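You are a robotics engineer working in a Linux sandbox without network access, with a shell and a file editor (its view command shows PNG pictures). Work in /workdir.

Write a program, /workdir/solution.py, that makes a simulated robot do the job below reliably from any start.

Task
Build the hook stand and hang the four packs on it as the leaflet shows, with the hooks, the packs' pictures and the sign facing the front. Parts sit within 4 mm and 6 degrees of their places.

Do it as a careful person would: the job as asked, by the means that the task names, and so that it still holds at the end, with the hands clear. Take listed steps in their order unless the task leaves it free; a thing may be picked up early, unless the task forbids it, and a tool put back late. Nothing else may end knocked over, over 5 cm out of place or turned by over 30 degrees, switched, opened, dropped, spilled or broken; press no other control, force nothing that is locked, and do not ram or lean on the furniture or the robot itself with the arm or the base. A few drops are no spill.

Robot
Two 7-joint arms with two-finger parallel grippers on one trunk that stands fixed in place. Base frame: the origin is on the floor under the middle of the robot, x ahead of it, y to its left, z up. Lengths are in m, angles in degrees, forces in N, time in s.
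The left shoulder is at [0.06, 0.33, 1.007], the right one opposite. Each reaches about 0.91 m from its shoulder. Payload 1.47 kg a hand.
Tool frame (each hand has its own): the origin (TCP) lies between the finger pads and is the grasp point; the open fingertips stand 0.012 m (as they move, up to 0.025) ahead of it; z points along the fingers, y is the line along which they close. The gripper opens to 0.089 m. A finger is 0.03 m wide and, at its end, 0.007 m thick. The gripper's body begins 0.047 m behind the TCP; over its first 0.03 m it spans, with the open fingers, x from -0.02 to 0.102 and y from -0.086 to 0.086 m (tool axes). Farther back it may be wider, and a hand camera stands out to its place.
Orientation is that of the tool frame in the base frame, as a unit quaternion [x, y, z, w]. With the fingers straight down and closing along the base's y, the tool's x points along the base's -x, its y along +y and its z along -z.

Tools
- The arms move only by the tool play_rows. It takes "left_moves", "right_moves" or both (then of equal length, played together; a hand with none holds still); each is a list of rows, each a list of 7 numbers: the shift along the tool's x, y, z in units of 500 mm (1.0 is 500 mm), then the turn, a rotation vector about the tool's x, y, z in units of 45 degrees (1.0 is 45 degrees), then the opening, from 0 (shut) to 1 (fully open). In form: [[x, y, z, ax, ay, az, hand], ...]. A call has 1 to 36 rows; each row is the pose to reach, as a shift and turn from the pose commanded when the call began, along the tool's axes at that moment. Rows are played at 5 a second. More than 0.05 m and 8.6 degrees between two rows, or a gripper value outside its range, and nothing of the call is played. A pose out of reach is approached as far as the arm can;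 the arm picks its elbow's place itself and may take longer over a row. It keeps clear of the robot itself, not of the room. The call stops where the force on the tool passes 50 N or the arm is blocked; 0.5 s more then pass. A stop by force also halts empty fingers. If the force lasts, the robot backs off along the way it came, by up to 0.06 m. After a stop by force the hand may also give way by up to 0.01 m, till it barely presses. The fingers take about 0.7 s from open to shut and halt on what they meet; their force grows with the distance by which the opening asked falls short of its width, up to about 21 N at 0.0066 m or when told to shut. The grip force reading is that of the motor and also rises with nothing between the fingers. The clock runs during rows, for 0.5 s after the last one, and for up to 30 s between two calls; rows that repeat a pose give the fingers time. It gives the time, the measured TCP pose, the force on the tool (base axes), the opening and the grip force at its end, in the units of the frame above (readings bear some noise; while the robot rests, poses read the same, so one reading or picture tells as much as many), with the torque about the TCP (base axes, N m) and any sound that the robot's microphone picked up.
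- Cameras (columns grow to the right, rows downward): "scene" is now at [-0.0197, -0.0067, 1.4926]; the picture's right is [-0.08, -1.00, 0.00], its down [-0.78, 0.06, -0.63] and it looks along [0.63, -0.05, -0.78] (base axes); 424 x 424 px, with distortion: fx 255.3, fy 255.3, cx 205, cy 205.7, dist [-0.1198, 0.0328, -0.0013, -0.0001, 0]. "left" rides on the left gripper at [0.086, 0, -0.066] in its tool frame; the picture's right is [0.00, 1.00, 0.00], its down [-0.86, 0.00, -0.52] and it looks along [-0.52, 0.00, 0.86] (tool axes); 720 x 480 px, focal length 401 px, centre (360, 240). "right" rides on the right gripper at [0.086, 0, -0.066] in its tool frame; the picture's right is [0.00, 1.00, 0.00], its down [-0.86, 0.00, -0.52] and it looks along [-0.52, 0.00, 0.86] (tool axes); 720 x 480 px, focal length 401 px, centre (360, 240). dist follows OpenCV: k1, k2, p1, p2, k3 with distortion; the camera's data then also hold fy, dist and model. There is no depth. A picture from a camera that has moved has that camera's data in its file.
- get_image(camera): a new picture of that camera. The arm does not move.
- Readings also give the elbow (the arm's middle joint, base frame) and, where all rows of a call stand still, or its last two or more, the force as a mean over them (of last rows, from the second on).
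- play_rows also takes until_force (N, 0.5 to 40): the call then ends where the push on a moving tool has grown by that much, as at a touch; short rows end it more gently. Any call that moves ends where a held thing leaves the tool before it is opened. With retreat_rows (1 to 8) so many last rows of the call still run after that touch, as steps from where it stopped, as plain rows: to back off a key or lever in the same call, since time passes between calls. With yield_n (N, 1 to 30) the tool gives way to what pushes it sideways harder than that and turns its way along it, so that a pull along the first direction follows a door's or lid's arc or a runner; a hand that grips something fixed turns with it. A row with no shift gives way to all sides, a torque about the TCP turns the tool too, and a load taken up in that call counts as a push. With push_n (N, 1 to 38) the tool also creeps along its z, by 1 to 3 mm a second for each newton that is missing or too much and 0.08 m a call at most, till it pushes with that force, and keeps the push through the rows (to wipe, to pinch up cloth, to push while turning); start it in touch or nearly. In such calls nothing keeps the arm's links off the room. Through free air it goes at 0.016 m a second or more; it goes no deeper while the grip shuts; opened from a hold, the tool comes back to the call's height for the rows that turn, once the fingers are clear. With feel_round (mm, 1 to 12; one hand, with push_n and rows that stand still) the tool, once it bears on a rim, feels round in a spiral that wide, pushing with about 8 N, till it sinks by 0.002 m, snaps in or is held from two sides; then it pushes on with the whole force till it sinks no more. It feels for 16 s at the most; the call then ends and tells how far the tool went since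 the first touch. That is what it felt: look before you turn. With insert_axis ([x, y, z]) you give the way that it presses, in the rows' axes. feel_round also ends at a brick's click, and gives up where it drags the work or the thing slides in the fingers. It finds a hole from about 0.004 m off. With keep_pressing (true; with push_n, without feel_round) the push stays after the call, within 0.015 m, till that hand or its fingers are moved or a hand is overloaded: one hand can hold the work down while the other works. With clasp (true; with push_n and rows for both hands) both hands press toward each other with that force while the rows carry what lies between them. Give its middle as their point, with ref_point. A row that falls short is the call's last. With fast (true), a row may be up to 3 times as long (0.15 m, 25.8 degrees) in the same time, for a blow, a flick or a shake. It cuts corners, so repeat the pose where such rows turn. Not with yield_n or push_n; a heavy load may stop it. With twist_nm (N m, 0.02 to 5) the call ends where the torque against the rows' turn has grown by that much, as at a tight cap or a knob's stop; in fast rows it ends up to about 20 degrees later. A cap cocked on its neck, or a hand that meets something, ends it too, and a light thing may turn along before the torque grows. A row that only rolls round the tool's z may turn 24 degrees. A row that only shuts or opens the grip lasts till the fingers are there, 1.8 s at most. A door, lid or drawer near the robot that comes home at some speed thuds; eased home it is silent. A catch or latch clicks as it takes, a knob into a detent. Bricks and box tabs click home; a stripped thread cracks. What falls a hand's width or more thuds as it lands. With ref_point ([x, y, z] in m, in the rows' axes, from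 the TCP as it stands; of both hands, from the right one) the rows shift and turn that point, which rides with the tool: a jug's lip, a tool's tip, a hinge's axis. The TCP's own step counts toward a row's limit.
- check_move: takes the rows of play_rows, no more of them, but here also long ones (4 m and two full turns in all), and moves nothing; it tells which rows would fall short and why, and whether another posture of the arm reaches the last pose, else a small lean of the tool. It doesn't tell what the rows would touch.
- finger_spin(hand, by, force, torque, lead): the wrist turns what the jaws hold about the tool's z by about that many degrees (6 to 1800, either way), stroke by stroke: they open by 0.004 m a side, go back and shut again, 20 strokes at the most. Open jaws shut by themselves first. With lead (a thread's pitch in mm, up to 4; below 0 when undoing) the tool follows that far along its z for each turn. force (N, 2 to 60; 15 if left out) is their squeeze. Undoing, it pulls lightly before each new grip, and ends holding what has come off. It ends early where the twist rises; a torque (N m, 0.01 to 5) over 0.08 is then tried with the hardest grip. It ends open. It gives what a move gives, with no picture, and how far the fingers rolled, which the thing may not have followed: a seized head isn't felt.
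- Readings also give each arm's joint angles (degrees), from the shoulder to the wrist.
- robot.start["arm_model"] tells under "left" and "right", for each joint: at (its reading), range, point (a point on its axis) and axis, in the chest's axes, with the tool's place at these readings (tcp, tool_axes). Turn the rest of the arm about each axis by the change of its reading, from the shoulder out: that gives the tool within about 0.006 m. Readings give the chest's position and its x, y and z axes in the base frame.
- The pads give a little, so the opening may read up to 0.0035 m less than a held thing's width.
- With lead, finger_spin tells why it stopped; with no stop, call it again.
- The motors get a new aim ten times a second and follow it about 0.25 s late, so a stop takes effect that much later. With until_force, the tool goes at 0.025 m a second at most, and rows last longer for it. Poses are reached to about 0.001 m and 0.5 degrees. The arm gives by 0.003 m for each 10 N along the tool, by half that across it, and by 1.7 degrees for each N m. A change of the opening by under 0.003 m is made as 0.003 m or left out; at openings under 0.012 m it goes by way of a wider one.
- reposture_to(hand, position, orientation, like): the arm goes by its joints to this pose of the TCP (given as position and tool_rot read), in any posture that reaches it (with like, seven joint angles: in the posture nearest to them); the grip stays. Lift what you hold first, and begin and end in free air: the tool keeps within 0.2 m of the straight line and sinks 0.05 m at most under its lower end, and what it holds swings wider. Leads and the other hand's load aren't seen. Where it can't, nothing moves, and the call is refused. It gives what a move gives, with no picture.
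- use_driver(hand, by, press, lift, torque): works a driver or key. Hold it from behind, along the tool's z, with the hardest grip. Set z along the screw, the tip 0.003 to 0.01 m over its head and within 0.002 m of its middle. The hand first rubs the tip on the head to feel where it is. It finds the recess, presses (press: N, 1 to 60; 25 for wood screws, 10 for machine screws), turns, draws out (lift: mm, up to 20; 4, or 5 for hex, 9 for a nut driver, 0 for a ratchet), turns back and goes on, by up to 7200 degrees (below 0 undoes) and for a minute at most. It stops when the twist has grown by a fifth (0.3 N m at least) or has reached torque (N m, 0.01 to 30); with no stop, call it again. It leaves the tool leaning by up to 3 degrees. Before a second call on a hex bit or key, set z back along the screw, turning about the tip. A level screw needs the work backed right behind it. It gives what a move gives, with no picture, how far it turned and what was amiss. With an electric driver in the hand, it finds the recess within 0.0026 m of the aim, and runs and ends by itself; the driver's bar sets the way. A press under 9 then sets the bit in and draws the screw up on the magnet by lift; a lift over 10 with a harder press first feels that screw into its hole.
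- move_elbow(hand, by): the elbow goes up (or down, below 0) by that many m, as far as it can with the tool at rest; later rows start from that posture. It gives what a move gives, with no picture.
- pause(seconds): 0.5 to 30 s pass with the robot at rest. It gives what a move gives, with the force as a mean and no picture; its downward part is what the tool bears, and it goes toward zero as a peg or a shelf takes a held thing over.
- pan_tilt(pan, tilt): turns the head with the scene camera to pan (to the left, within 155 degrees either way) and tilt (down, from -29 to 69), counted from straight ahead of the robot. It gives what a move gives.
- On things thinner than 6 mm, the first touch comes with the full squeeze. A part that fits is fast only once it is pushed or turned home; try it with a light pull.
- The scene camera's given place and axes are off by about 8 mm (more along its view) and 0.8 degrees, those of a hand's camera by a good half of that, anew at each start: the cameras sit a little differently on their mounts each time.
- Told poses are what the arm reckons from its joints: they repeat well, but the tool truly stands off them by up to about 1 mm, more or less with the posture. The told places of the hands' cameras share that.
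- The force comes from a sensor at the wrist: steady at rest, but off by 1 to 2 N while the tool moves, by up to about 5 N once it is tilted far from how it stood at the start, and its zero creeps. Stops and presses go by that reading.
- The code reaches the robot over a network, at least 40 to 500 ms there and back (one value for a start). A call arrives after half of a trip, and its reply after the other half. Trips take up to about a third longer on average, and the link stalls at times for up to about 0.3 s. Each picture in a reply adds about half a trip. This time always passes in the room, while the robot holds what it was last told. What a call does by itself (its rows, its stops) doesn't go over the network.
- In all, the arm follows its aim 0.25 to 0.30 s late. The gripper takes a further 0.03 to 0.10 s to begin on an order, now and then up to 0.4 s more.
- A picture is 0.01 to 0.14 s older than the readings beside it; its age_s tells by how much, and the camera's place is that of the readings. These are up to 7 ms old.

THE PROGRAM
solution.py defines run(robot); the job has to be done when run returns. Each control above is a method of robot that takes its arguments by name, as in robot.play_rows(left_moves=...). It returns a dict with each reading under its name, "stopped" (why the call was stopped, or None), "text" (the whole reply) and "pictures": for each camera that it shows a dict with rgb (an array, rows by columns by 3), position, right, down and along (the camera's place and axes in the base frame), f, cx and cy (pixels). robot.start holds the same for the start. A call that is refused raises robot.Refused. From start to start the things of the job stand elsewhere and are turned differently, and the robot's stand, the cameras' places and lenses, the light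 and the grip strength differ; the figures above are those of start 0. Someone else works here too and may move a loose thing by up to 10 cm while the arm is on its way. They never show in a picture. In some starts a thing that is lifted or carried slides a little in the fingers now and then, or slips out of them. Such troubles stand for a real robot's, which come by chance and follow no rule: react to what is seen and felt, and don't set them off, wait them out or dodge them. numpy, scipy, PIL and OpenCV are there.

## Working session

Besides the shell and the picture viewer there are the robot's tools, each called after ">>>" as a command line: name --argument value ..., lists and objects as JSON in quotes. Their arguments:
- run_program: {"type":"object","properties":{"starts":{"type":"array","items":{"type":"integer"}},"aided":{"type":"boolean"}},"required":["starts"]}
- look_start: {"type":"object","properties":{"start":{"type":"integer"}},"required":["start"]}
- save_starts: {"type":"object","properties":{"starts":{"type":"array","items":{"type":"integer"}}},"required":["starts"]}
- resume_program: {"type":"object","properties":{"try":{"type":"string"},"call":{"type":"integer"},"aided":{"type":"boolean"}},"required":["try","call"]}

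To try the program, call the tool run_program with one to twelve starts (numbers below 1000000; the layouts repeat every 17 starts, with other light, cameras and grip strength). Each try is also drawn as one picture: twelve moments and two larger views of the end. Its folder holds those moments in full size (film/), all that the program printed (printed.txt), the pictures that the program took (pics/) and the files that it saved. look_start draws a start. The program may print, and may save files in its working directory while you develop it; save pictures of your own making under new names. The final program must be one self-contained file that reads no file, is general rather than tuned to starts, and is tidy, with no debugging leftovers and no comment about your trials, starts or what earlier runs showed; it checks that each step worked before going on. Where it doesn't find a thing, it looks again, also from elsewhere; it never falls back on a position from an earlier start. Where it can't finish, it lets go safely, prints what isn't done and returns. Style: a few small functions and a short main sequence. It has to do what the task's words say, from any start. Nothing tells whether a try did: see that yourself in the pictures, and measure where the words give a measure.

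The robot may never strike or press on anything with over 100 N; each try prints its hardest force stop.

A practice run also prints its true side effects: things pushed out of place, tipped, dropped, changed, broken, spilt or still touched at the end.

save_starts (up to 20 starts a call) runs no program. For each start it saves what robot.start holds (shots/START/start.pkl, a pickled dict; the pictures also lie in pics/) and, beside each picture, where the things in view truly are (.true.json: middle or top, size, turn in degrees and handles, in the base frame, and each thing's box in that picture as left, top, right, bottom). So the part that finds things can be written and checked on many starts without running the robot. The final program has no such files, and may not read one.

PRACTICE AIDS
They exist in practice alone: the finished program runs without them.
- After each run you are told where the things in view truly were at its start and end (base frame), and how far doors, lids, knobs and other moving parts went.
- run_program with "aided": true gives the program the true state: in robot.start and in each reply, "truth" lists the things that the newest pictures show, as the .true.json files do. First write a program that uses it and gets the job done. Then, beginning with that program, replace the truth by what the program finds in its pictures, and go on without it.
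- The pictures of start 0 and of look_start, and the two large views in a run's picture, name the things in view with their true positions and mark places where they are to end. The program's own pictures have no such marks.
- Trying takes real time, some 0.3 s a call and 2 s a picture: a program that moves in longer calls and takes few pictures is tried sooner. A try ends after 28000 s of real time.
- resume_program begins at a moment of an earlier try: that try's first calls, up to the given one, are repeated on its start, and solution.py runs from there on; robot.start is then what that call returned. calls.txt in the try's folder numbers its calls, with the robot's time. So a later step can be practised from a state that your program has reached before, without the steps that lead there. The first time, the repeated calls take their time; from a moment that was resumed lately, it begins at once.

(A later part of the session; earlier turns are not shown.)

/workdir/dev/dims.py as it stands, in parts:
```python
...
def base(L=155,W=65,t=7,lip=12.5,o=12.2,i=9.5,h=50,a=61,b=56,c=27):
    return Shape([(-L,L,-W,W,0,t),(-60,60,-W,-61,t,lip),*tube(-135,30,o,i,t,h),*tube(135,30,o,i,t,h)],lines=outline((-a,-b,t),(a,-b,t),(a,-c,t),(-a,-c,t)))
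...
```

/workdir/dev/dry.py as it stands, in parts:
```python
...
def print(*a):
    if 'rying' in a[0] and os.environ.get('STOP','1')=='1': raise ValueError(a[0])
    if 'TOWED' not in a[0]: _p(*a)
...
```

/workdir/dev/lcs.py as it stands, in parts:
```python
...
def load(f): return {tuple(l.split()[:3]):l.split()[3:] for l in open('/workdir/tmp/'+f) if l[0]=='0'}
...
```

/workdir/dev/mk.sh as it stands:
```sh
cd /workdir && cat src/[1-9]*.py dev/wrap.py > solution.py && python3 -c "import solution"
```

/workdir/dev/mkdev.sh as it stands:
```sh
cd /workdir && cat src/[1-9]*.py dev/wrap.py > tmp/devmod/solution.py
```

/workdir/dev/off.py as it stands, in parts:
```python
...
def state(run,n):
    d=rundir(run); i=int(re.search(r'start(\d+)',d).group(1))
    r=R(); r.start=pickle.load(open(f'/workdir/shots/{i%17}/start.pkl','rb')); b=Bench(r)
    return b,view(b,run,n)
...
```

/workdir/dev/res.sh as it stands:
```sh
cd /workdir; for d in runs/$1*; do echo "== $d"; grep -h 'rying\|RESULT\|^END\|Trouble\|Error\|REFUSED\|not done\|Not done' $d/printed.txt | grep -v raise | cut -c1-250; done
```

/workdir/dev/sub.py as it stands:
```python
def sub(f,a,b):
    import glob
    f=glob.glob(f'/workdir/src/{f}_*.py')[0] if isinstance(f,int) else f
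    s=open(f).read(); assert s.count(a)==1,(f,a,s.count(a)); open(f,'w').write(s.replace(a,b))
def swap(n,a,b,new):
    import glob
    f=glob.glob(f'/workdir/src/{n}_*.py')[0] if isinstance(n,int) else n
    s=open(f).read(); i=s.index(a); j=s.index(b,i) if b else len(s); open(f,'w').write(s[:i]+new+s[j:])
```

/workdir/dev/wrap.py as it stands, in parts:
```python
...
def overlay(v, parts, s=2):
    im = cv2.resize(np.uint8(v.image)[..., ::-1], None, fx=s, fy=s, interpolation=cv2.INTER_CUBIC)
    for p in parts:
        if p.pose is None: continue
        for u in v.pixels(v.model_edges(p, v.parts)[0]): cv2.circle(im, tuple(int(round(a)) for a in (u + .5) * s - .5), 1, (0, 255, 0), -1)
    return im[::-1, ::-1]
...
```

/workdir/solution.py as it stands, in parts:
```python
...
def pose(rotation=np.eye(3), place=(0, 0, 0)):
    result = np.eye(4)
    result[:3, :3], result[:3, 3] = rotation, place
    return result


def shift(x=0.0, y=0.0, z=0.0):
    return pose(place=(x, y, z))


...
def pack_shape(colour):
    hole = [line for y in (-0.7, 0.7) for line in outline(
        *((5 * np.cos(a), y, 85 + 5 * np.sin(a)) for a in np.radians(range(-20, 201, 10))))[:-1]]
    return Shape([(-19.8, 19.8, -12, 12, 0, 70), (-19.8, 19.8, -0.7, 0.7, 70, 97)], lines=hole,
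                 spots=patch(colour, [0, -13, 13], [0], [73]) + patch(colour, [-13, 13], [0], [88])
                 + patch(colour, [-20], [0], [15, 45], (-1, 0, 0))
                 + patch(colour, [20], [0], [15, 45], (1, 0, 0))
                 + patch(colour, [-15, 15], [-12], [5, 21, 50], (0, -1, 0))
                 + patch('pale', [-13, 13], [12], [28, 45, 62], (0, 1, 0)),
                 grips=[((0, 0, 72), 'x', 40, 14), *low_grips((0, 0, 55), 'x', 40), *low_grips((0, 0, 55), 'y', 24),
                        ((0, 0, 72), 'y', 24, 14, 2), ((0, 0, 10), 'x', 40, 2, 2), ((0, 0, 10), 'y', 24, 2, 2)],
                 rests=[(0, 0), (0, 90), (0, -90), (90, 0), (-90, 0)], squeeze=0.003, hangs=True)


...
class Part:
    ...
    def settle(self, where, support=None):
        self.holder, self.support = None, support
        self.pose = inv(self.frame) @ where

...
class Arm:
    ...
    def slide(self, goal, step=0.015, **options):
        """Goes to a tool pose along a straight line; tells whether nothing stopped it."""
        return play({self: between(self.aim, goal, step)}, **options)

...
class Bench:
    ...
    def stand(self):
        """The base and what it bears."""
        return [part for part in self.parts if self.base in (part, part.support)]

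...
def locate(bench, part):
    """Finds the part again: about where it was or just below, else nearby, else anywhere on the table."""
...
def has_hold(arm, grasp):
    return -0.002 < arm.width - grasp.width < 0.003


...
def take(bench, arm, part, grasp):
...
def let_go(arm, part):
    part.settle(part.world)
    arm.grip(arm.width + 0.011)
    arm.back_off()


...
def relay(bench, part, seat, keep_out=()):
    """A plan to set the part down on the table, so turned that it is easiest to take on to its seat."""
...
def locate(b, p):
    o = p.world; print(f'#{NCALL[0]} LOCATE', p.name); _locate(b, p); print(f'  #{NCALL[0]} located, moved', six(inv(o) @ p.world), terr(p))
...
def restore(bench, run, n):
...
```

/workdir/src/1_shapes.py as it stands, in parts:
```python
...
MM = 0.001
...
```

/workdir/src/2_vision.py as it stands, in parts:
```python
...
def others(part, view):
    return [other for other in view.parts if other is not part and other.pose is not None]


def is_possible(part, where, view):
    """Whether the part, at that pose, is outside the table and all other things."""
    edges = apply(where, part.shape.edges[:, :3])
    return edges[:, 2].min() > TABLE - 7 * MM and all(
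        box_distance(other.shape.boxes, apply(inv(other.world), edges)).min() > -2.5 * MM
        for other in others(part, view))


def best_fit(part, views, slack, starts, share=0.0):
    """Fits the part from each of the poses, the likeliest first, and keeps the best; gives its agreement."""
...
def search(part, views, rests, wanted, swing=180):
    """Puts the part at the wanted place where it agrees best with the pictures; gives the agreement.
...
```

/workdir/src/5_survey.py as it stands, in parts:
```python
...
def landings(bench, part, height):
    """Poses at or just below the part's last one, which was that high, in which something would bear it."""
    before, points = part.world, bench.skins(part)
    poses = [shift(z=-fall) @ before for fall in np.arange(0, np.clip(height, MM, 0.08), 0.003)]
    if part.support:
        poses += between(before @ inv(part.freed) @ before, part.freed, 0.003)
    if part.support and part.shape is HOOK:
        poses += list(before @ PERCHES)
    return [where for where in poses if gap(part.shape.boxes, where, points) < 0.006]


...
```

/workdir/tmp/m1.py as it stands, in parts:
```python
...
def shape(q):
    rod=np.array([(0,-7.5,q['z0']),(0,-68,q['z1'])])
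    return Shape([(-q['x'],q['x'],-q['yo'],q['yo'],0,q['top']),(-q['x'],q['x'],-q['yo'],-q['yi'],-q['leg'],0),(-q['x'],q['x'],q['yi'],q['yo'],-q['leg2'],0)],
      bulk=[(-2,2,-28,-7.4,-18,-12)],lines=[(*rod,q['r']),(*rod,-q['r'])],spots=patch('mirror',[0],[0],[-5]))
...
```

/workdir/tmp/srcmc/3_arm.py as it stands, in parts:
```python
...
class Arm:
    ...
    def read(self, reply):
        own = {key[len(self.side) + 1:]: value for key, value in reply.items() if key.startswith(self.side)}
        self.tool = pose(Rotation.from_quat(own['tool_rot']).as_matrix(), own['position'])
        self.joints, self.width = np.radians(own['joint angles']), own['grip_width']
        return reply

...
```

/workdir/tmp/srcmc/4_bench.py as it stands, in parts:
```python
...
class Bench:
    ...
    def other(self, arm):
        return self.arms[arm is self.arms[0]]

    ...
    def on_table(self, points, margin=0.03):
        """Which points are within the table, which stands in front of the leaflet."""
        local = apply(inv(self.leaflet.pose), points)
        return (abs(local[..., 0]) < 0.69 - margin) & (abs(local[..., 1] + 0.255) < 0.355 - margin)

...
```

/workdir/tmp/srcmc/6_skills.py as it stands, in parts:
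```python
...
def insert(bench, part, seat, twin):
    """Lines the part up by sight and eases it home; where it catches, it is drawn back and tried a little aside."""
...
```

```bash
cd /workdir && cat > tmp/t.py <<'EOF'
import glob,re,collections
n=collections.Counter()
for d in sorted(glob.glob('runs/0[1-5]*')):
    try: L=open(d+'/printed.txt').read().split('\n')
    except: continue
    part=None; last=-99
    for k,l in enumerate(L):
        m=re.search(r'#(\d+) PLAN (.*?) (left|right)',l)
        if m: part=m.group(2); at=int(m.group(1)); 
        if l.startswith('Trying') and ('left the tool' in l or 'slipped out' in l) and part:
            loc=[x for x in L[k:k+400] if 'located, moved' in x][:2]
            m=re.search(r'#(\d+) LOCATE',' '.join(L[k:k+6]))
            print(d[5:],part,(int(m.group(1))-at) if m else '', re.sub(r'\s+',' ',loc[-1].split('moved')[1].split('err')[0]) if len(loc)>1 else '-'); n[re.search('hook|post|bar|pack|sign|base',part).group()]+=1
print(n)
EOF
python3 tmp/t.py | tail -70
```

```text
020_start3 red pack 11  [ 7.8 29.5 -41.1][-0.3 0.2 15.4] 
021_start16 hook 2 13  [-122.8 -118.1 -231.6][-75.4 -54.5 52.8] 
024_start24 hook 2 18  [-211.1 -101.7 -312.3][ 7.7 -0.6 -36.9] 
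025_start37 cross bar 9  [ -0.4 1.3 -37.4][ 0.3 -0.3 -0.1] 
025_start37 hook 2 13  [ 102.7 -7. -238. ][ -6.9 -90.3 -15.4] 
025_start45 cross bar 10  [ -0.7 -0.6 -38.7][1.8 0.2 0.2] 
026_start51 yellow pack 12  [ 80.4 -76.6 -174.7][ 25.6 86.8 -26.8] 
026_start51 yellow pack 11  [100.3 13.3 -7.7][-10.2 0.3 1.4] 
026_start54 yellow pack 11  [ -24.6 23.5 -156.3][ -0.9 0.3 -12. ] 
026_start59 sign 10  [ -1.4 3.7 -49.6][ 0.4 -0. -4.4] 
026_start60 hook 1 14  [ 123.9 8. -222.5][ 60.5 76.9 -50.1] 
027_start103 cross bar 13  [ 0.1 -3.6 -40.2][ 0. -0.2 -0.6] 
027_start103 post 2 12  [ 22.7 -39.2 -54.8][ 93.3 -17.1 -16.3] 
027_start105 red pack 12  [ 4.6 9.9 -179.3][-0.3 0. 8.6] 
027_start109 post 2 12  [ 0.8 -9.4 -223. ][-0.1 0.1 -0.9] 
029_start52 cross bar 11  [ 19.9 -64.2 -194.4][ 9.6 -128.1 -118.7] 
031_start2 hook 3 9  [-23.3 -1.1 -42.2][ 6.6 -90.5 -1.2] 
031_start2 hook 3 11  [-76.9 -4.9 -96.9][ 8.5 6.2 121.4] 
036_start15 post 2 13  [-40.6 14.9 -90.2][-68.2 74.7 -75.6] 
036_start15 purple pack 11  [ 15.4 -23.8 -71.2][ -0.3 0.1 -11.3] 
040_start10 post 2 79  [ 0.1 0.1 -0. ][ 0.4 0. -0.1] 
050_start126 post 1 15  [ -6. 2.8 -44. ][ 0.2 1.7 -3.3] 
050_start126 purple pack 12  [ -0.2 15.4 -39.2][-89.7 -0.4 -0.1] 
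051_start15 yellow pack 13  [ 2.8 -34.8 -131.5][ 87.1 -24.2 -24.2] 
051_start15 purple pack 11  [ 2.6 4.1 -70.3][-74.5 -20.5 30.5] 
Counter({'pack': 9, 'hook': 6, 'post': 5, 'bar': 4, 'sign': 1})
```

```bash
cd /workdir && cat > tmp/e.py <<'EOF'
exec(open('dev/sub.py').read())
sub(2, '''    """Whether the part, at that pose, is outside the table and all other things."""''', '''    """Whether the part, at that pose, is outside the table and the other things; a pack it may have shoved away."""''')
sub(2, '''        for other in others(part, view))


def best_fit''', '''        for other in others(part, view) if not other.shape.hangs)


def best_fit''')
sub(5, "np.clip(height, MM, 0.08)", "np.clip(height, MM, 0.12)")
EOF
python3 tmp/e.py; sh dev/mkdev.sh; cat > tmp/t.py <<'EOF'
import sys; sys.path.insert(0,'/workdir/dev')
from off import *
ims=[]
for run,ns in (('051_start6',(66,81)),('051_start1',(442,445))):
    for n in ns:
        b,v=state(run+'/',n); part=b.sign; t0=time.time()
        s=search(part,[v],part.shape.lies,lambda p:b.on_table(p,0)); print(run,n,s,part.middle*1000,[t for t in S.TRUTH if 'sign' in t['name']],time.time()-t0)
        ims.append(cv2.resize(S.overlay(v,[part]),None,fx=.5,fy=.5,interpolation=cv2.INTER_AREA))
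cv2.imwrite('tmp/a.png',np.vstack([np.hstack(ims[:2]),np.hstack(ims[2:])]))
EOF
OMP_NUM_THREADS=1 timeout 300 python3 tmp/t.py
```

```text
051_start6 66 0.9525316455696202 [ 516.7 -439.3  747.1] [{'name': 'offer sign', 'centre': [0.516, -0.44, 0.749], 'size': [0.289, 0.019, 0.058], 'yaw': -147.0, 'tilt': 104, 'foot_top_z': [0.733, 0.765]}] 4.228952884674072
051_start6 81 0.8835820895522388 [ 516.3 -439.4  749.7] [{'name': 'offer sign', 'centre': [0.516, -0.44, 0.749], 'size': [0.289, 0.019, 0.058], 'yaw': -147.0, 'tilt': 104, 'foot_top_z': [0.733, 0.765]}] 4.137822151184082
051_start1 442 0.23899711399711399 [633.3 180.6 761.4] [{'name': 'offer sign', 'centre': [0.595, 0.08, 0.842], 'size': [0.289, 0.019, 0.058], 'yaw': -96.0, 'tilt': 98, 'foot_top_z': [0.736, 0.949]}] 2.0107805728912354
051_start1 445 0.2976190476190476 [713.4 173.3 777.3] [{'name': 'offer sign', 'centre': [0.595, 0.08, 0.842], 'size': [0.289, 0.019, 0.058], 'yaw': -96.0, 'tilt': 98, 'foot_top_z': [0.736, 0.949]}] 4.055610179901123
```

View /workdir/tmp/a.png

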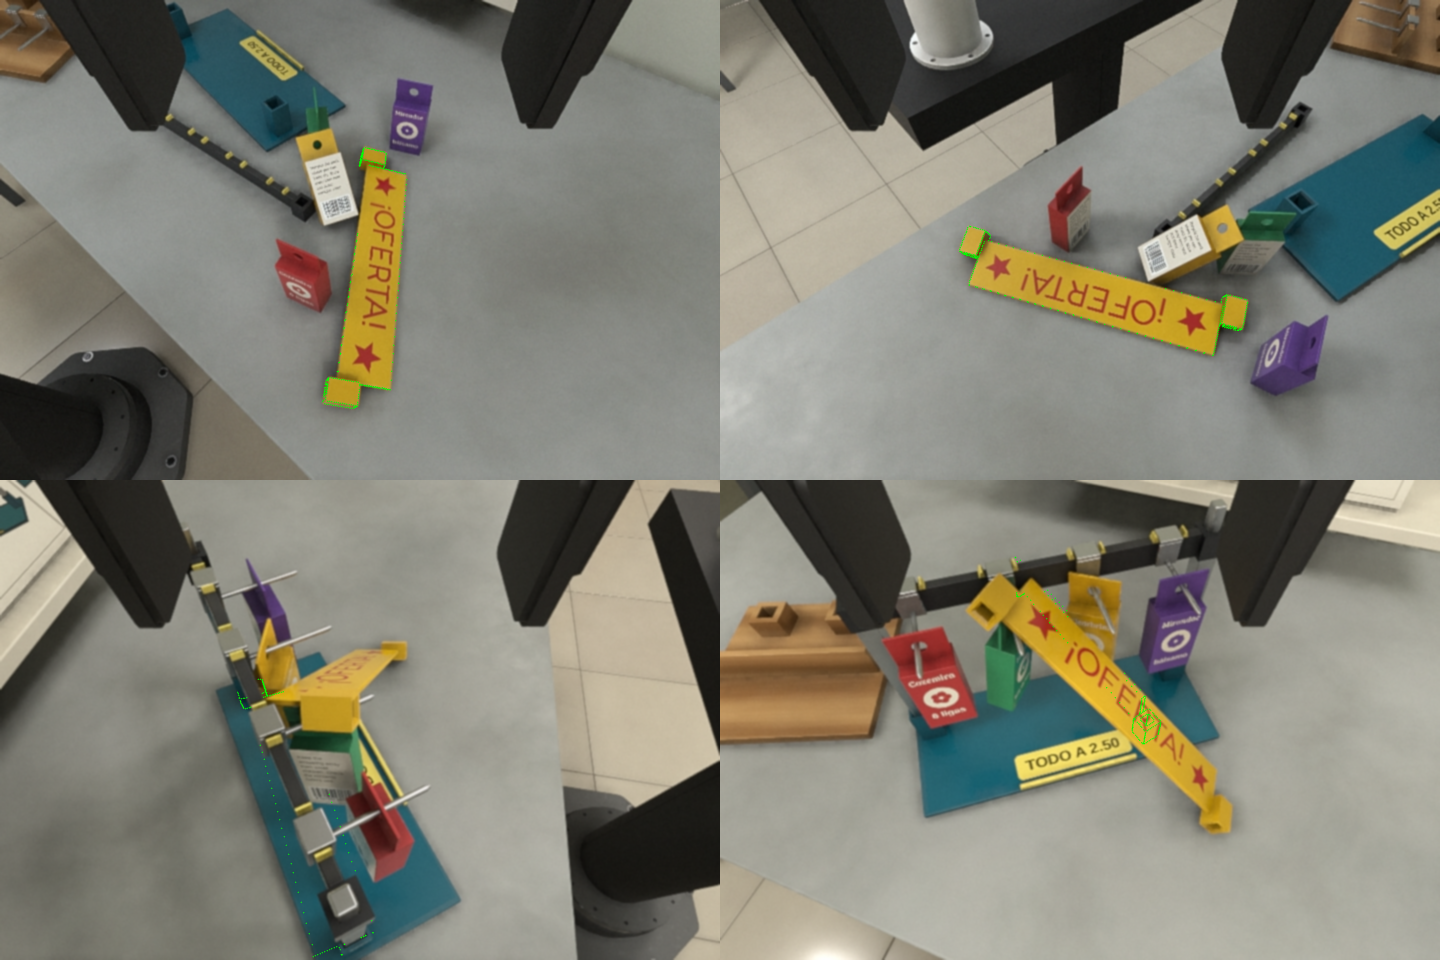

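```bash
cd /workdir && cat tmp/res4.py; sed -n 70,140p dev/wrap.py; sed -n 40,52p runs/051_start6/calls.txt | cut -c1-150; ls runs/051_start6/*.pkl | head -20; grep -B12 '^DROP' runs/051_start6/printed.txt | cut -c1-200
```

```text
def _run(robot):
    b = Bench(robot); restore(b, '031_start1', 182)
    for p in b.parts:
        if p.holder: p.settle(p.world)
    place(b, b.posts[0], in_socket(b, .135))
    print('PLACED'); stand_clear(b)
    if not r: print('  NOSIDE')
    return r
_locate = locate
def locate(b, p):
    o = p.world; print(f'#{NCALL[0]} LOCATE', p.name); _locate(b, p); print(f'  #{NCALL[0]} located, moved', six(inv(o) @ p.world), terr(p))
_best_fit = best_fit
def best_fit(p, views, slack, starts, share=0):
    r = _best_fit(p, views, slack, starts, share)
    if share and NCALL[0] > 32: print(f'  v{views[-1].n} best', p.name, len(views), '%.2f' % r, p.middle * 1000, terr(p), 'cpu %.0f' % time.process_time())
    return r
_plan_towing = plan_towing
def plan_towing(b):
    legs, things = _plan_towing(b)
    print('TOW %.2f' % remoteness(outer_reaches(b), b.base.pose), [(x, *np.rint(way[-1][:2, 3] * 1000).tolist(), round(np.degrees(np.arctan2(way[-1][1, 0], way[-1][0, 0])))) for x, way in legs], [p.name for p in things])
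    return legs, things
_misfit = Part.misfit
def misfit(self, where):
    r = _misfit(self, where)
    if r[0] < .035 and sys._getframe(1).f_code.co_name != '<genexpr>': print('  misfit', self.name, '%.1f %.1fdeg' % (r[0] * 1000, r[1]), (inv(where) @ self.world)[:3, 3] * 1000)
    return r
Part.misfit = misfit
def report(robot):
    robot.pan_tilt(pan=0, tilt=45); T = robot.get_image(camera='scene').get('truth')
    if not T: return
    get = lambda n: [t for t in T if t['name'] == n]
    b = get('stand base')[0]; posts = get('stand post'); Bp = shift(*b['centre'][:2], TABLE) @ turn('z', b['yaw'])
    if len(posts) == 2:
        d = np.subtract(posts[0]['centre'], posts[1]['centre']); d *= np.sign(d @ Bp[:3, 0])
        if abs(norm(d) - .27) < .005: Bp = shift(*b['centre'][:2], TABLE) @ heading(d)
    want = [('stand post', (x, 30, 109), 90) for x in (-135, 135)] + [('cross bar', (0, 30, 181), 180)] + [('display hook', (x, -.5, 180.5), 360) for x in SEATS] + [(_N[c], (x, -8, 136), 360) for c, x in zip(('red', 'green', 'yellow', 'purple'), SEATS)] + [('offer sign', (0, 30, 219), 360)]
    out = []; good = True
    for n, w, m in want:
        if not get(n): out.append(n + ' ?'); good = False; continue
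        t = min(get(n), key=lambda t: norm(apply(inv(Bp), np.array(t['centre'])) * 1000 - w)); e = apply(inv(Bp), np.array(t['centre'])) * 1000 - w; y = (t['yaw'] - b['yaw'] + m / 2) % m - m / 2
        good &= norm(e) < 4 and np.hypot(y, t['tilt']) < 6
        out.append('%s %.0f,%.0f,%.0f/%.0f/%d' % (n.split()[-1], *e + 0., y, t['tilt']))
    print('RESULT', 'OK' if good else 'BAD', ' '.join(out).replace('-0', '0'))
def restore(bench, run, n):
    import glob
    A = {a.side: a for a in bench.arms}; P = {p.name: p for p in bench.parts}
    for f in sorted(glob.glob(f'/workdir/runs/{run}/v*.pkl'), key=lambda f: int(f.split('/v')[-1][:-4])):
        if int(f.split('/v')[-1][:-4]) > n: break
        D = pickle.load(open(f, 'rb')); a = A[D['side']]; a.mount, a.told_mount, a.grey = D['mount'], D['told_mount'], D['grey']
    for name, T, h, s in D['parts']:
        P[name].pose, P[name].holder, P[name].support = T, A.get(h), P.get(s)
    for a in bench.arms:
        a.opening = a.width
        for p in bench.load(a):
            p.grasp = min(p.shape.grasps, key=lambda g: norm(g.tool @ p.pose - np.eye(4))); a.opening = max(0, p.grasp.width - p.shape.squeeze)
    NCALL[0] = n + 1
_run = run
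def run(robot):
    spy = Spy(robot); t = time.time()
    try: _run(spy)
    except Exception: print(traceback.format_exc())
    spy.flush(); report(robot)
    print('END calls', NCALL[0], 'real %.0f cpu %.0f' % (time.time() - t, time.process_time())); print(' ' * 3000)
40 89.3 s play_rows
41 91.9 s play_rows
42 93.3 s reposture_to
43 95.9 s reposture_to
44 97.9 s play_rows
45 99.5 s pause
46 100.9 s play_rows
47 102.4 s play_rows
48 103.6 s play_rows
49 105.8 s play_rows
50 108.1 s reposture_to
51 109.1 s pause
52 109.2 s get_image
runs/051_start6/v004.pkl
runs/051_start6/v007.pkl
runs/051_start6/v010.pkl
runs/051_start6/v013.pkl
runs/051_start6/v017.pkl
runs/051_start6/v020.pkl
runs/051_start6/v023.pkl
runs/051_start6/v026.pkl
runs/051_start6/v029.pkl
runs/051_start6/v033.pkl
runs/051_start6/v037.pkl
runs/051_start6/v052.pkl
runs/051_start6/v055.pkl
runs/051_start6/v060.pkl
runs/051_start6/v063.pkl
runs/051_start6/v066.pkl
runs/051_start6/v069.pkl
runs/051_start6/v072.pkl
runs/051_start6/v075.pkl
runs/051_start6/v078.pkl
TOW 51.36 [(-0.135, 522.0, -90.0, 40)] ['sign', 'cross bar']
#33 PLAN sign right w 4 at [-0.   0.  48.6] tilt 0 cam [-1.  0. -0.] cost 0.0 cpu 27
  v37 fit sign moved [1.  0.4 0.1][-0. -0. -0.] agree 0.94 err [ 0.3 -1.4 -0.1] yaw -0.2 tilt 0.1/0 
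  #39 play_rows right {'until_force': 5} f [0.1 0.1 0.3] w 17.7 T [-1.  1. -1.]  
  #41 play_rows right {'until_force': 10} f [ 0.1  0.3 -0.6] w 3.9 T [-4.  3. -1.]  
DROP sign 0.69 [ 493.1 -440.   912.5]
```

```bash
cd /workdir && cat > tmp/e.py <<'EOF'
exec(open('dev/sub.py').read())
sub(1, "rests=[(0, 0), (0, 90), (0, -90), (90, 0), (-90, 0)], squeeze=0.003, hangs=True)", """rests=[(0, 0), (0, 90), (0, -90), (90, 0), (-90, 0)], leans=[(0, 45), (0, -45), (45, 0), (-45, 0)],
                 squeeze=0.003, hangs=True)""")
EOF
python3 tmp/e.py
cat > dev/resume.py <<'EOF'

# ======== resume: state of view N of RUN, then the normal run
_RUN, _VIEW = open('/workdir/tmp/resume.txt').read().split()[:2]
def survey(b):
    restore(b, _RUN, int(_VIEW))
    for p in b.parts:
        if p.holder and not has_hold(p.holder, p.grasp): p.settle(p.world)
    for name in open('/workdir/tmp/resume.txt').read().split()[2:]: locate(b, [p for p in b.parts if p.name == name.replace('_', ' ')][0])
def read_leaflet(b): return [b.packs[k] for k in (0, 2, 1, 3)]
_bring_base = bring_base
def bring_base(b):
    if len(b.stand()) == 1: _bring_base(b)
LIMIT[0] = 5000
EOF
cat > dev/rs.sh <<'EOF'
cd /workdir; echo "$@" > tmp/resume.txt; sh dev/mk.sh; cat dev/resume.py >> solution.py; python3 -c "import solution"
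EOF
sh dev/rs.sh 051_start6 55 sign; sed -n 53,58p runs/051_start6/calls.txt
```

```text
53 111.5 s reposture_to
54 112.6 s pause
55 112.7 s get_image
56 114.2 s play_rows
57 116.2 s play_rows
58 118.0 s reposture_to
```

>>> resume_program --try "051_start6" --call 55 --aided true

```text
start 6: the program ran to its end; ended at 228 s after 62 calls; force stops 0; side effects: none; picture: runs/052_start6/film.png
truly, at the start (base frame, m): stand base middle [0.645, -0.096, 0.765], turned 80.0 degrees; stand post middle [0.526, 0.31, 0.853], turned -64.0 degrees; stand post middle [0.565, 0.229, 0.853], turned -64.0 degrees; cross bar middle [0.511, -0.202, 0.753], turned -87.0 degrees; display hook middle [0.42, 0.289, 0.78], turned -64.0 degrees; display hook middle [0.44, 0.246, 0.78], turned -64.0 degrees; display hook middle [0.461, 0.203, 0.78], turned -64.0 degrees; display hook middle [0.482, 0.159, 0.78], turned -64.0 degrees; hair tie pack middle [0.447, -0.411, 0.788], turned -77.0 degrees; dental floss pack middle [0.589, -0.305, 0.788], turned -130.0 degrees; plaster pack middle [0.537, -0.392, 0.788], turned 158.0 degrees; lip balm pack middle [0.678, -0.365, 0.788], turned -68.0 degrees; offer sign middle [0.394, -0.144, 0.769], turned -101.0 degrees; parts board middle [0.492, 0.244, 0.765], turned -64.0 degrees
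truly, at the end (base frame, m): stand base middle [0.526, -0.087, 0.765], turned 40.0 degrees; stand post middle [0.526, 0.31, 0.853], turned -64.0 degrees; stand post middle [0.565, 0.229, 0.853], turned -64.0 degrees; cross bar middle [0.597, -0.556, 0.753], turned -150.0 degrees; display hook middle [0.42, 0.289, 0.78], turned -64.0 degrees; display hook middle [0.44, 0.246, 0.78], turned -64.0 degrees; display hook middle [0.461, 0.203, 0.78], turned -64.0 degrees; display hook middle [0.482, 0.159, 0.78], turned -64.0 degrees; hair tie pack middle [0.447, -0.411, 0.788], turned -77.0 degrees; dental floss pack middle [0.589, -0.301, 0.788], turned -132.0 degrees; plaster pack middle [0.552, -0.346, 0.781], turned 150.0 degrees; lip balm pack middle [0.678, -0.365, 0.788], turned -68.0 degrees; offer sign middle [0.516, -0.44, 0.749], turned -147.0 degrees; parts board middle [0.492, 0.244, 0.765], turned -64.0 degrees
```

```bash
cd /workdir && cut -c1-200 runs/052_start6/printed.txt | tail -40
```

```text
    ~~~~~^^^^^^^^^^^^^^^^^^^^^^^^^^^^^
  File "solution.py", line 1579, in place
    persist(bench, part, attempt)
    ~~~~~~~^^^^^^^^^^^^^^^^^^^^^^
  File "solution.py", line 1555, in persist
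    if attempt(count):
       ~~~~~~~^^^^^^^
  File "solution.py", line 1576, in attempt
    carry(bench, part, direct or relay(bench, part, seat))
    ~~~~~^^^^^^^^^^^^^^^^^^^^^^^^^^^^^^^^^^^^^^^^^^^^^^^^^
  File "solution.py", line 1385, in carry
    take(bench, arm, part, grasp)
    ~~~~^^^^^^^^^^^^^^^^^^^^^^^^^
  File "solution.py", line 1302, in take
    reach_for(bench, arm, part, grasp)
    ~~~~~~~~~^^^^^^^^^^^^^^^^^^^^^^^^^
  File "solution.py", line 1841, in reach_for
    return _reach(bench, arm, part, g)
  File "solution.py", line 1288, in reach_for
    if not refit(part, [arm.look(bench.parts)]):
           ~~~~~^^^^^^^^^^^^^^^^^^^^^^^^^^^^^^^
  File "solution.py", line 1844, in refit
    o = p.world; ok = _refit(p, views, *a, **k)
                      ~~~~~~^^^^^^^^^^^^^^^^^^^
  File "solution.py", line 1134, in refit
    if (score := agreement(part, views, share)) > max(enough, best[0] + 0.1):
                 ~~~~~~~~~^^^^^^^^^^^^^^^^^^^^
  File "solution.py", line 523, in agreement
    spots.extend(view.colours[(colours, *view.lookup(points)[:2])])
                 ^^^^^^^^^^^^
    val = self.func(instance)
  File "solution.py", line 372, in colours
    hsv = cv2.cvtColor(self.image / self.arm.grey, cv2.COLOR_RGB2HSV)
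                       ~~~~~~~~~~~^~~~~~~~~~~~~~~
TypeError: unsupported operand type(s) for /: 'float' and 'NoneType'

RESULT BAD post 368,187,4/-14/0 post 98,187,4/-14/0 bar -247,-435,-168/-10/0 hook 223,217,-140/-104/1 hook 157,217,-140/-104/1 hook 91,217,-140/-104/1 hook 25,217,-140/-104/1 pack -170,-189,-88/-117/0
END calls 115 real 91 cpu 23
                                                                                                                                                                                                        
```

```bash
cd /workdir && python3 - <<'EOF'
s=open('dev/wrap.py').read()
s=s.replace("a.mount, a.told_mount, a.grey = D['mount'], D['told_mount'], D['grey']\n","a.mount, a.told_mount = D['mount'], D['told_mount']\n        if D['grey'] is not None: a.grey = D['grey']\n        elif f.endswith('v010.pkl'): a.grey = np.median(np.float32(D['picture']['rgb'])[:300], axis=(0, 1))\n")
s=s.replace("    for name, T, h, s in D['parts']:\n        P[name]","    for f in sorted(glob.glob(f'/workdir/runs/{run}/v*.pkl'), key=lambda f: int(f.split('/v')[-1][:-4]))[9:]:\n        E = pickle.load(open(f, 'rb')); A[E['side']].mount, A[E['side']].grey = E['mount'], E['grey']\n    for name, T, h, s in D['parts']:\n        P[name]")
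open('dev/wrap.py','w').write(s)
EOF
sh dev/rs.sh 051_start6 55 sign
```

```text
(no output)
```

>>> resume_program --try "051_start6" --call 55 --aided true

```text
start 6: the program ran to its end; ended at 833 s after 465 calls; force stops 0; side effects: none; picture: runs/053_start6/film.png
truly, at the start (base frame, m): stand base middle [0.645, -0.096, 0.765], turned 80.0 degrees; stand post middle [0.526, 0.31, 0.853], turned -64.0 degrees; stand post middle [0.565, 0.229, 0.853], turned -64.0 degrees; cross bar middle [0.511, -0.202, 0.753], turned -87.0 degrees; display hook middle [0.42, 0.289, 0.78], turned -64.0 degrees; display hook middle [0.44, 0.246, 0.78], turned -64.0 degrees; display hook middle [0.461, 0.203, 0.78], turned -64.0 degrees; display hook middle [0.482, 0.159, 0.78], turned -64.0 degrees; hair tie pack middle [0.447, -0.411, 0.788], turned -77.0 degrees; dental floss pack middle [0.589, -0.305, 0.788], turned -130.0 degrees; plaster pack middle [0.537, -0.392, 0.788], turned 158.0 degrees; lip balm pack middle [0.678, -0.365, 0.788], turned -68.0 degrees; offer sign middle [0.394, -0.144, 0.769], turned -101.0 degrees; parts board middle [0.492, 0.244, 0.765], turned -64.0 degrees
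truly, at the end (base frame, m): stand base middle [0.526, -0.087, 0.765], turned 41.0 degrees; stand post middle [0.404, -0.152, 0.849], turned -49.0 degrees; stand post middle [0.61, 0.023, 0.849], turned -49.0 degrees; cross bar middle [0.507, -0.065, 0.921], turned -140.0 degrees; display hook middle [0.602, -0.025, 0.919], turned 40.0 degrees; display hook middle [0.552, -0.067, 0.919], turned 40.0 degrees; display hook middle [0.501, -0.11, 0.919], turned 40.0 degrees; display hook middle [0.451, -0.153, 0.919], turned 40.0 degrees; hair tie pack middle [0.454, -0.157, 0.875], turned 40.0 degrees; dental floss pack middle [0.506, -0.115, 0.875], turned 40.0 degrees; plaster pack middle [0.556, -0.072, 0.875], turned 40.0 degrees; lip balm pack middle [0.604, -0.027, 0.874], turned 40.0 degrees; offer sign middle [0.508, -0.065, 0.959], turned 40.0 degrees
```

```bash
cd /workdir && sh dev/res.sh 053; grep -n 'PLAN\|LOCATE\|located' runs/053_start6/printed.txt | tail -22 | cut -c1-170; grep -A40 'PLAN sign' runs/053_start6/printed.txt | cut -c1-190 | head -50
```

```text
== runs/053_start6
Trying again: the yellow pack is not where it was.
RESULT OK post 0,-1,0/0/0 post 0,-1,0/0/1 bar 0,-1,0/-1/2 hook -1,-1,-1/-1/4 hook -1,-1,-1/-1/4 hook 0,-1,-1/-1/4 hook -1,-1,-1/-1/4 pack -1,1,-1/-1/1 pack 0,0,-1/-1/1 pack 0,0,-1/-1/1 pack -1,3,-2/-1/1 sign 1,-2,0/-1/2
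END calls 518 real 620 cpu 74
13:#89 PLAN base right w 25 at [-130.6   30.    52.1] tilt -20 cam [ 0.9  0.  -0.3] cost 0.0 cpu 21
17:#101 LOCATE base
19:  #109 located, moved [1.8 0.3 0.8][-0.1  0.   0.1] err [-0.1  0.   0.8] yaw -0.3 tilt 0.1/0
21:#109 PLAN post 2 left w 10 at [ -1.2   0.  192.8] tilt 10 cam [1.  0.  0.2] cost 0.0 cpu 23
44:#140 PLAN post 1 left w 10 at [ -1.2   0.  192.8] tilt 10 cam [1.  0.  0.2] cost 0.0 cpu 26
69:#186 PLAN cross bar right w 8 at [-0.   0.  29.8] tilt -0 cam [-1.  0. -0.] cost 0.0 cpu 31
95:#216 PLAN hook 1 left w 15 at [-0.  0. 14.] tilt 0 cam [-1.  0. -0.] cost 0.0 cpu 35
119:#242 PLAN hook 2 left w 15 at [-0.  0. 14.] tilt 0 cam [-1.  0. -0.] cost 0.0 cpu 37
141:#269 PLAN hook 3 left w 15 at [-0.  0. 14.] tilt 0 cam [-1.  0. -0.] cost 0.0 cpu 39
167:#295 PLAN hook 4 left w 15 at [-3.1  0.  13.7] tilt -10 cam [-1.   0.  -0.2] cost 0.0 cpu 41
189:#321 PLAN yellow pack right w 40 at [-0.  -0.  81.9] tilt -0 cam [-0. -1. -0.] cost 0.0 cpu 46
192:#327 LOCATE base
201:  #335 located, moved [-0.1 -0.1 -0.5][-0.   0.   0.1] err [-0.2  0.4  0.7] yaw -0.3 tilt 0.1/0
202:#335 LOCATE yellow pack
205:  #344 located, moved [  8.6 -11.4   9.5][49.4 -2.5 -6. ] err [-0.1  0.3 -0.4] yaw -0.6 tilt 49.5/49
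206:#344 PLAN yellow pack right w 40 at [ 0.   4.9 80.6] tilt -19 cam [-0.  -0.9  0.5] cost 0.0 cpu 58
213:#363 PLAN yellow pack right w 40 at [-0.  -0.  81.9] tilt 0 cam [-0. -1. -0.] cost 0.0 cpu 59
233:#388 PLAN red pack right w 40 at [-0.  -0.  81.9] tilt 0 cam [-0.  1.  0.] cost 0.0 cpu 62
253:#411 PLAN green pack right w 40 at [-0.  -0.  81.9] tilt -0 cam [-0. -1. -0.] cost 0.0 cpu 64
273:#436 PLAN purple pack right w 40 at [-0.  -0.  81.9] tilt 0 cam [-0.  1.  0.] cost 0.0 cpu 67
294:#459 PLAN sign right w 28 at [-143.   -21.3   14. ] tilt 0 cam [ 1. -0.  0.] cost 1.0 cpu 70
300:#476 PLAN sign left w 4 at [-0.   0.  48.6] tilt -0 cam [1. 0. 0.] cost 0.0 cpu 71
#459 PLAN sign right w 28 at [-143.   -21.3   14. ] tilt 0 cam [ 1. -0.  0.] cost 1.0 cpu 70
  v464 fit sign moved [-0.4 -0.1  0.2][-0.  0.  0.] agree 0.93 err [0.6 0.4 0.6] yaw -0.1 tilt 104.6/104 
  #466 play_rows right {'until_force': 5} f [0.2 0.4 0.6] w 42.1 T [-8.  0.  0.]  
  #468 play_rows right {'until_force': 10} f [ 0.4  0.5 -0.2] w 28.1 T [-2. -5.  1.]  
  v476 track sign* moved [-0.4  0.5  0.1][ 0.2 -0.   0.3] agree 0.95 err [-0.3  0.3  0.3] yaw 0.0 tilt 44.8/44  [-0.6 -0.2 -0.9][-0.1 -0.   0. ]
  misfit sign 0.4 0.2deg [-0.1  0.1 -0.4]
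#476 PLAN sign left w 4 at [-0.   0.  48.6] tilt -0 cam [1. 0. 0.] cost 0.0 cpu 71
  v481 fit sign* moved [-0.  -0.1  0.1][ 0.  0. -0.] agree 0.92 err [-0.4  0.3  0.4] yaw 0.0 tilt 44.8/44 
  #483 play_rows left {'until_force': 5} f [ 0.3  0.1 -0.4] w 17.7 T [-2.  0. -1.]  
  #487 play_rows left {'until_force': 10} f [ 0.7 -0.3 -1.4] w 3.9 T [-1.  1. -2.]  
  v491 fit post 1 moved [0. 0. 0.][ 0.  0. -0.] agree 0.00 err [-0.9  0.1 -0.6] yaw 0.2 tilt 0.1/0 UNSEEN
  v491 fit post 2 moved [-0.  0.  0.][-0.  0. -0.] agree 0.00 err [-0.8  0.5  0.8] yaw -0.2 tilt 0.3/0 UNSEEN
  v494 track sign* moved [-0.7  0.1 -0.2][0.  0.4 0.2] agree 0.90 err [-0.2 -0.2  0.8] yaw -0.2 tilt 0.5/0  [0.5 1.2 1.5][0.1 0.  0.1]
  #495 play_rows left {'until_force': 8} f [ 0.7 -0.4 -1.1] w 3.9 T [8. 9. 1.]  
  v497 fit post 1 moved [-0.  0.  0.][ 0. -0. -0.] agree 0.00 err [-0.9  0.1 -0.6] yaw 0.2 tilt 0.1/0 UNSEEN
  v497 fit post 2 moved [ 0.  0. -0.][ 0.  0. -0.] agree 0.00 err [-0.8  0.5  0.8] yaw -0.2 tilt 0.3/0 UNSEEN
  v499 track sign* moved [-0.1  0.1  0.6][0.  0.  0.1] agree 0.90 err [-0.2 -0.5  1.5] yaw 0.4 tilt 0.3/0  [0.6 1.2 1.4][0.1 0.  0.1]
  #500 play_rows left {'until_force': 8} f [ 0.9  0.  -1.2] w 3.9 T [ 1. 13.  1.]  
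  #501 play_rows left {'until_force': 5} f [ 0.5 -0.1  0.3] w 3.9 T [5. 7. 4.] stopped in row 9 (left hand): the force on the tool changed by as much as was asked; the c 
  v503 fit post 1 moved [-0. -0.  0.][ 0. -0. -0.] agree 0.00 err [-0.9  1.1 -0.6] yaw 0.2 tilt 0.1/1 UNSEEN
  v503 fit post 2 moved [0. 0. 0.][-0.  0. -0.] agree 0.00 err [0.2 0.5 0.8] yaw -0.2 tilt 0.3/0 UNSEEN
  v505 track sign* moved [-0.2  0.  -0.9][ 0.  -0.2  0. ] agree 0.89 err [-0.7 -0.2  0.9] yaw 0.5 tilt 0.2/0  [-0.5  0.5  1. ][ 0.   0.2 -0.1]
  misfit sign 0.5 0.1deg [-0.1 -0.6  0.2]
  v509 fit sign moved [ 0.6 -0.7 -0.1][ 0.6 -0.3 -0.2] agree 0.75 err [0.3 0.4 0.7] yaw 0.3 tilt 0.6/2 
  misfit sign 1.5 0.7deg [ 0.6 -1.1 -0.1]
  misfit sign 1.2 0.7deg [ 0.6 -0.7 -0.1]
  v517 fit red pack moved [-0.2  0.6 -0. ][ 0.2  0.  -0.8] agree 0.69 err [ 0.2 -0.2 -0.2] yaw 0.4 tilt 0.8/1 
  v517 fit green pack moved [-0.1  0.3  0.3][ 0.1 -0.  -0.2] agree 0.74 err [ 0.2 -0.3  0.8] yaw 0.6 tilt 0.8/1 
  v517 fit yellow pack moved [ 0.3 -0.5 -0.1][ 0.3  0.2 -0.6] agree 0.84 err [-0.4 -0.1  0.6] yaw 0.2 tilt 0.9/1 
  v517 fit purple pack moved [ 0.1  0.4 -0.2][ 0.5  0.  -0.2] agree 0.69 err [ 0.3 -0.2  1. ] yaw 0.5 tilt 0.7/1 
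  misfit red pack 0.3 0.7deg [-0.2 -0.4  0.2]
  misfit green pack 2.4 0.7deg [ 0.9 -2.6  0.7]
  misfit yellow pack 1.7 0.9deg [ 0.  -2.1  0.6]
  misfit purple pack 0.8 0.6deg [ 0.4  0.2 -0.3]
RESULT OK post 0,-1,0/0/0 post 0,-1,0/0/1 bar 0,-1,0/-1/2 hook -1,-1,-1/-1/4 hook -1,-1,-1/-1/4 hook 0,-1,-1/-1/4 hook -1,-1,-1/-1/4 pack -1,1,-1/-1/1 pack 0,0,-1/-1/1 pack 0,0,-1/-1/1 pack 
END calls 518 real 620 cpu 74
                                                                                                                                                                                              
```

View /workdir/runs/053_start6/film.png

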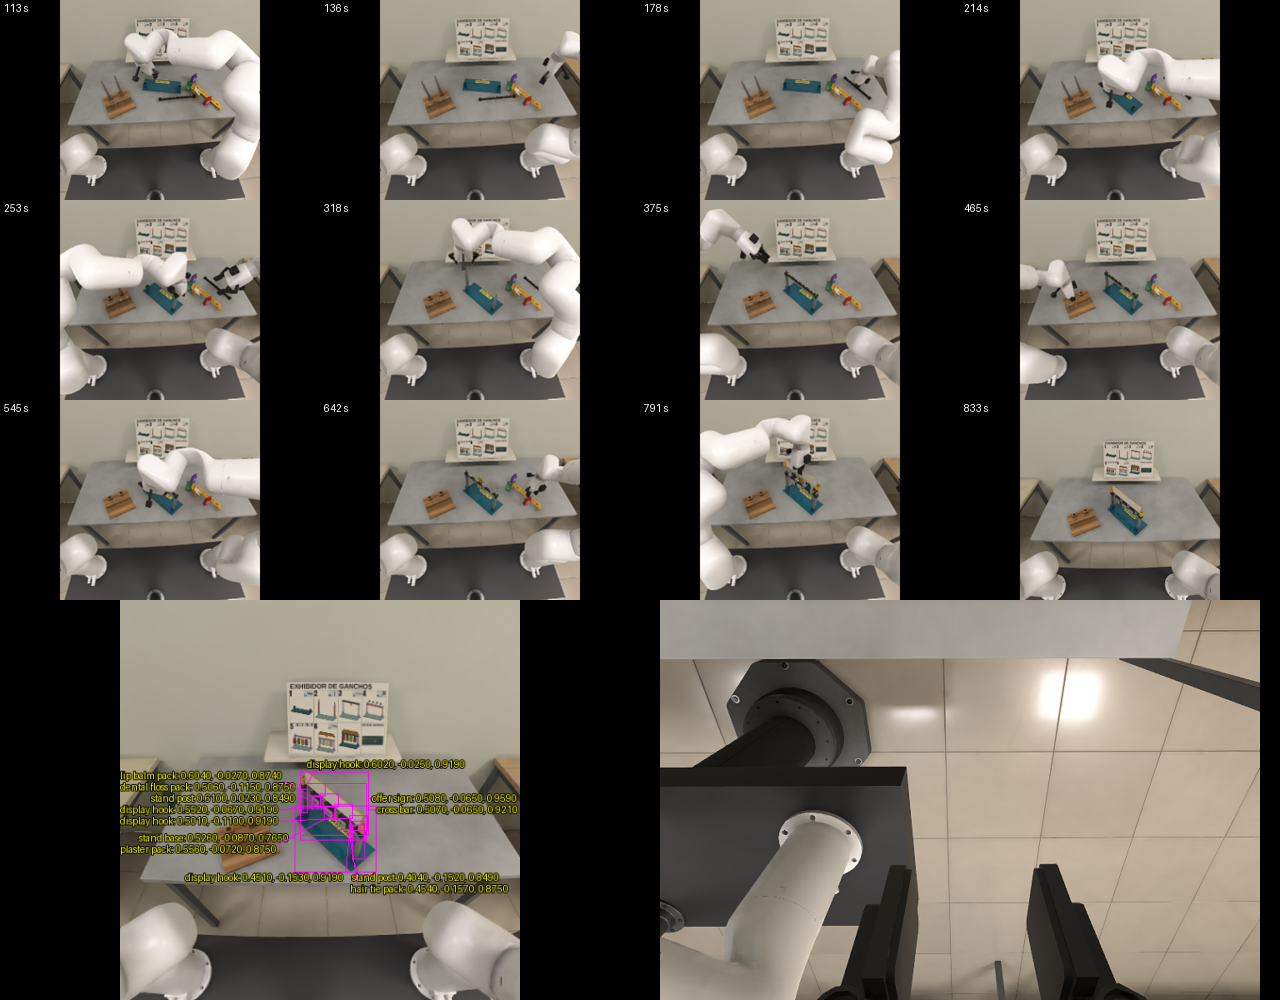

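```bash
cd /workdir && sh dev/rs.sh 051_start4 464 sign; cat >> solution.py <<'EOF'

_rehang = rehang
def rehang(b, packs, seats):
    p = packs[1]; was = p.pose
    plan = relay(b, p, seats[1]); take(b, plan.arm, p, plan.grasp)
    plan.arm.slide(shift(*(b.base.pose[:3, 1] * -0.02)) @ plan.arm.aim); let_go(plan.arm, p); print('DROP', p.name)
    p.pose, p.support = was, b.base
    _rehang(b, packs, seats)
EOF
```

```text
(no output)
```

>>> resume_program --try "051_start4" --call 464 --aided true

```text
start 4: the program ran to its end; ended at 1023 s after 105 calls; force stops 0; side effects: none; picture: runs/054_start4/film.png
truly, at the start (base frame, m): stand base middle [0.754, -0.1, 0.765], turned 105.0 degrees; stand post middle [0.572, 0.316, 0.853], turned -90.0 degrees; stand post middle [0.573, 0.226, 0.853], turned -90.0 degrees; cross bar middle [0.544, -0.12, 0.753], turned -78.0 degrees; display hook middle [0.467, 0.342, 0.78], turned -90.0 degrees; display hook middle [0.467, 0.294, 0.78], turned -90.0 degrees; display hook middle [0.467, 0.246, 0.78], turned -90.0 degrees; display hook middle [0.468, 0.198, 0.78], turned -90.0 degrees; hair tie pack middle [0.594, -0.38, 0.788], turned 106.0 degrees; dental floss pack middle [0.613, -0.27, 0.788], turned -97.0 degrees; plaster pack middle [0.543, -0.332, 0.788], turned -69.0 degrees; lip balm pack middle [0.736, -0.363, 0.788], turned -69.0 degrees; offer sign middle [0.379, -0.015, 0.769], turned -94.0 degrees; parts board middle [0.513, 0.27, 0.765], turned -90.0 degrees
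truly, at the end (base frame, m): stand base middle [0.532, -0.073, 0.765], turned 74.0 degrees; stand post middle [0.466, -0.194, 0.849], turned -106.0 degrees; stand post middle [0.542, 0.065, 0.849], turned -106.0 degrees; cross bar middle [0.505, -0.065, 0.921], turned -106.0 degrees; display hook middle [0.561, 0.021, 0.919], turned 74.0 degrees; display hook middle [0.543, -0.043, 0.919], turned 74.0 degrees; display hook middle [0.525, -0.106, 0.919], turned 74.0 degrees; display hook middle [0.506, -0.169, 0.919], turned 74.0 degrees; hair tie pack middle [0.512, -0.17, 0.874], turned 73.0 degrees; dental floss pack middle [0.53, -0.108, 0.874], turned 73.0 degrees; plaster pack middle [0.548, -0.044, 0.874], turned 74.0 degrees; lip balm pack middle [0.566, 0.019, 0.874], turned 73.0 degrees; offer sign middle [0.506, -0.065, 0.959], turned 74.0 degrees
```

```bash
cd /workdir && sh dev/res.sh 054; grep -n 'PLAN\|LOCATE\|located\|DROP' runs/054_start4/printed.txt | tail -22 | cut -c1-170
```

```text
== runs/054_start4
  REFUSED reposture_to it found no way there; nothing moved
  REFUSED reposture_to it found no way there; nothing moved
RESULT OK post 0,-1,0/0/1 post 0,-1,0/0/1 bar 0,-2,0/0/2 hook 0,-2,-1/0/5 hook -1,-2,-1/0/5 hook -1,-2,-1/0/5 hook -1,-1,-1/0/5 pack 0,0,-2/-1/0 pack -1,0,-2/-1/0 pack -1,1,-2/0/0 pack -1,1,-2/-1/1 sign 0,-3,0/0/2
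END calls 565 real 161 cpu 39
1:#465 LOCATE sign
3:  #473 located, moved [  1.1  -3.4 -91.7][ 1.9  0.2 -0.6] err [-0.7  0.9  1.9] yaw -0.5 tilt 2.0/2
28:#473 PLAN green pack right w 40 at [-0.  -3.4 81.3] tilt 20 cam [-0.   0.9  0.3] cost 0.0 cpu 22
32:DROP green pack
37:#492 LOCATE green pack
44:  #518 located, moved [-28.7 -78.9 -65. ][ -5.5 -89.3  -5.3] err [-0.7  0.2  2.1] yaw 39.3 tilt 89.7/90
48:#518 PLAN green pack right w 24 at [14.7  0.  63.5] tilt -30 cam [-0.5  0.   0.9] cost 1.5 cpu 35
58:#539 PLAN green pack right w 40 at [-0.  -0.  81.9] tilt 0 cam [-0. -1. -0.] cost 0.0 cpu 38
```

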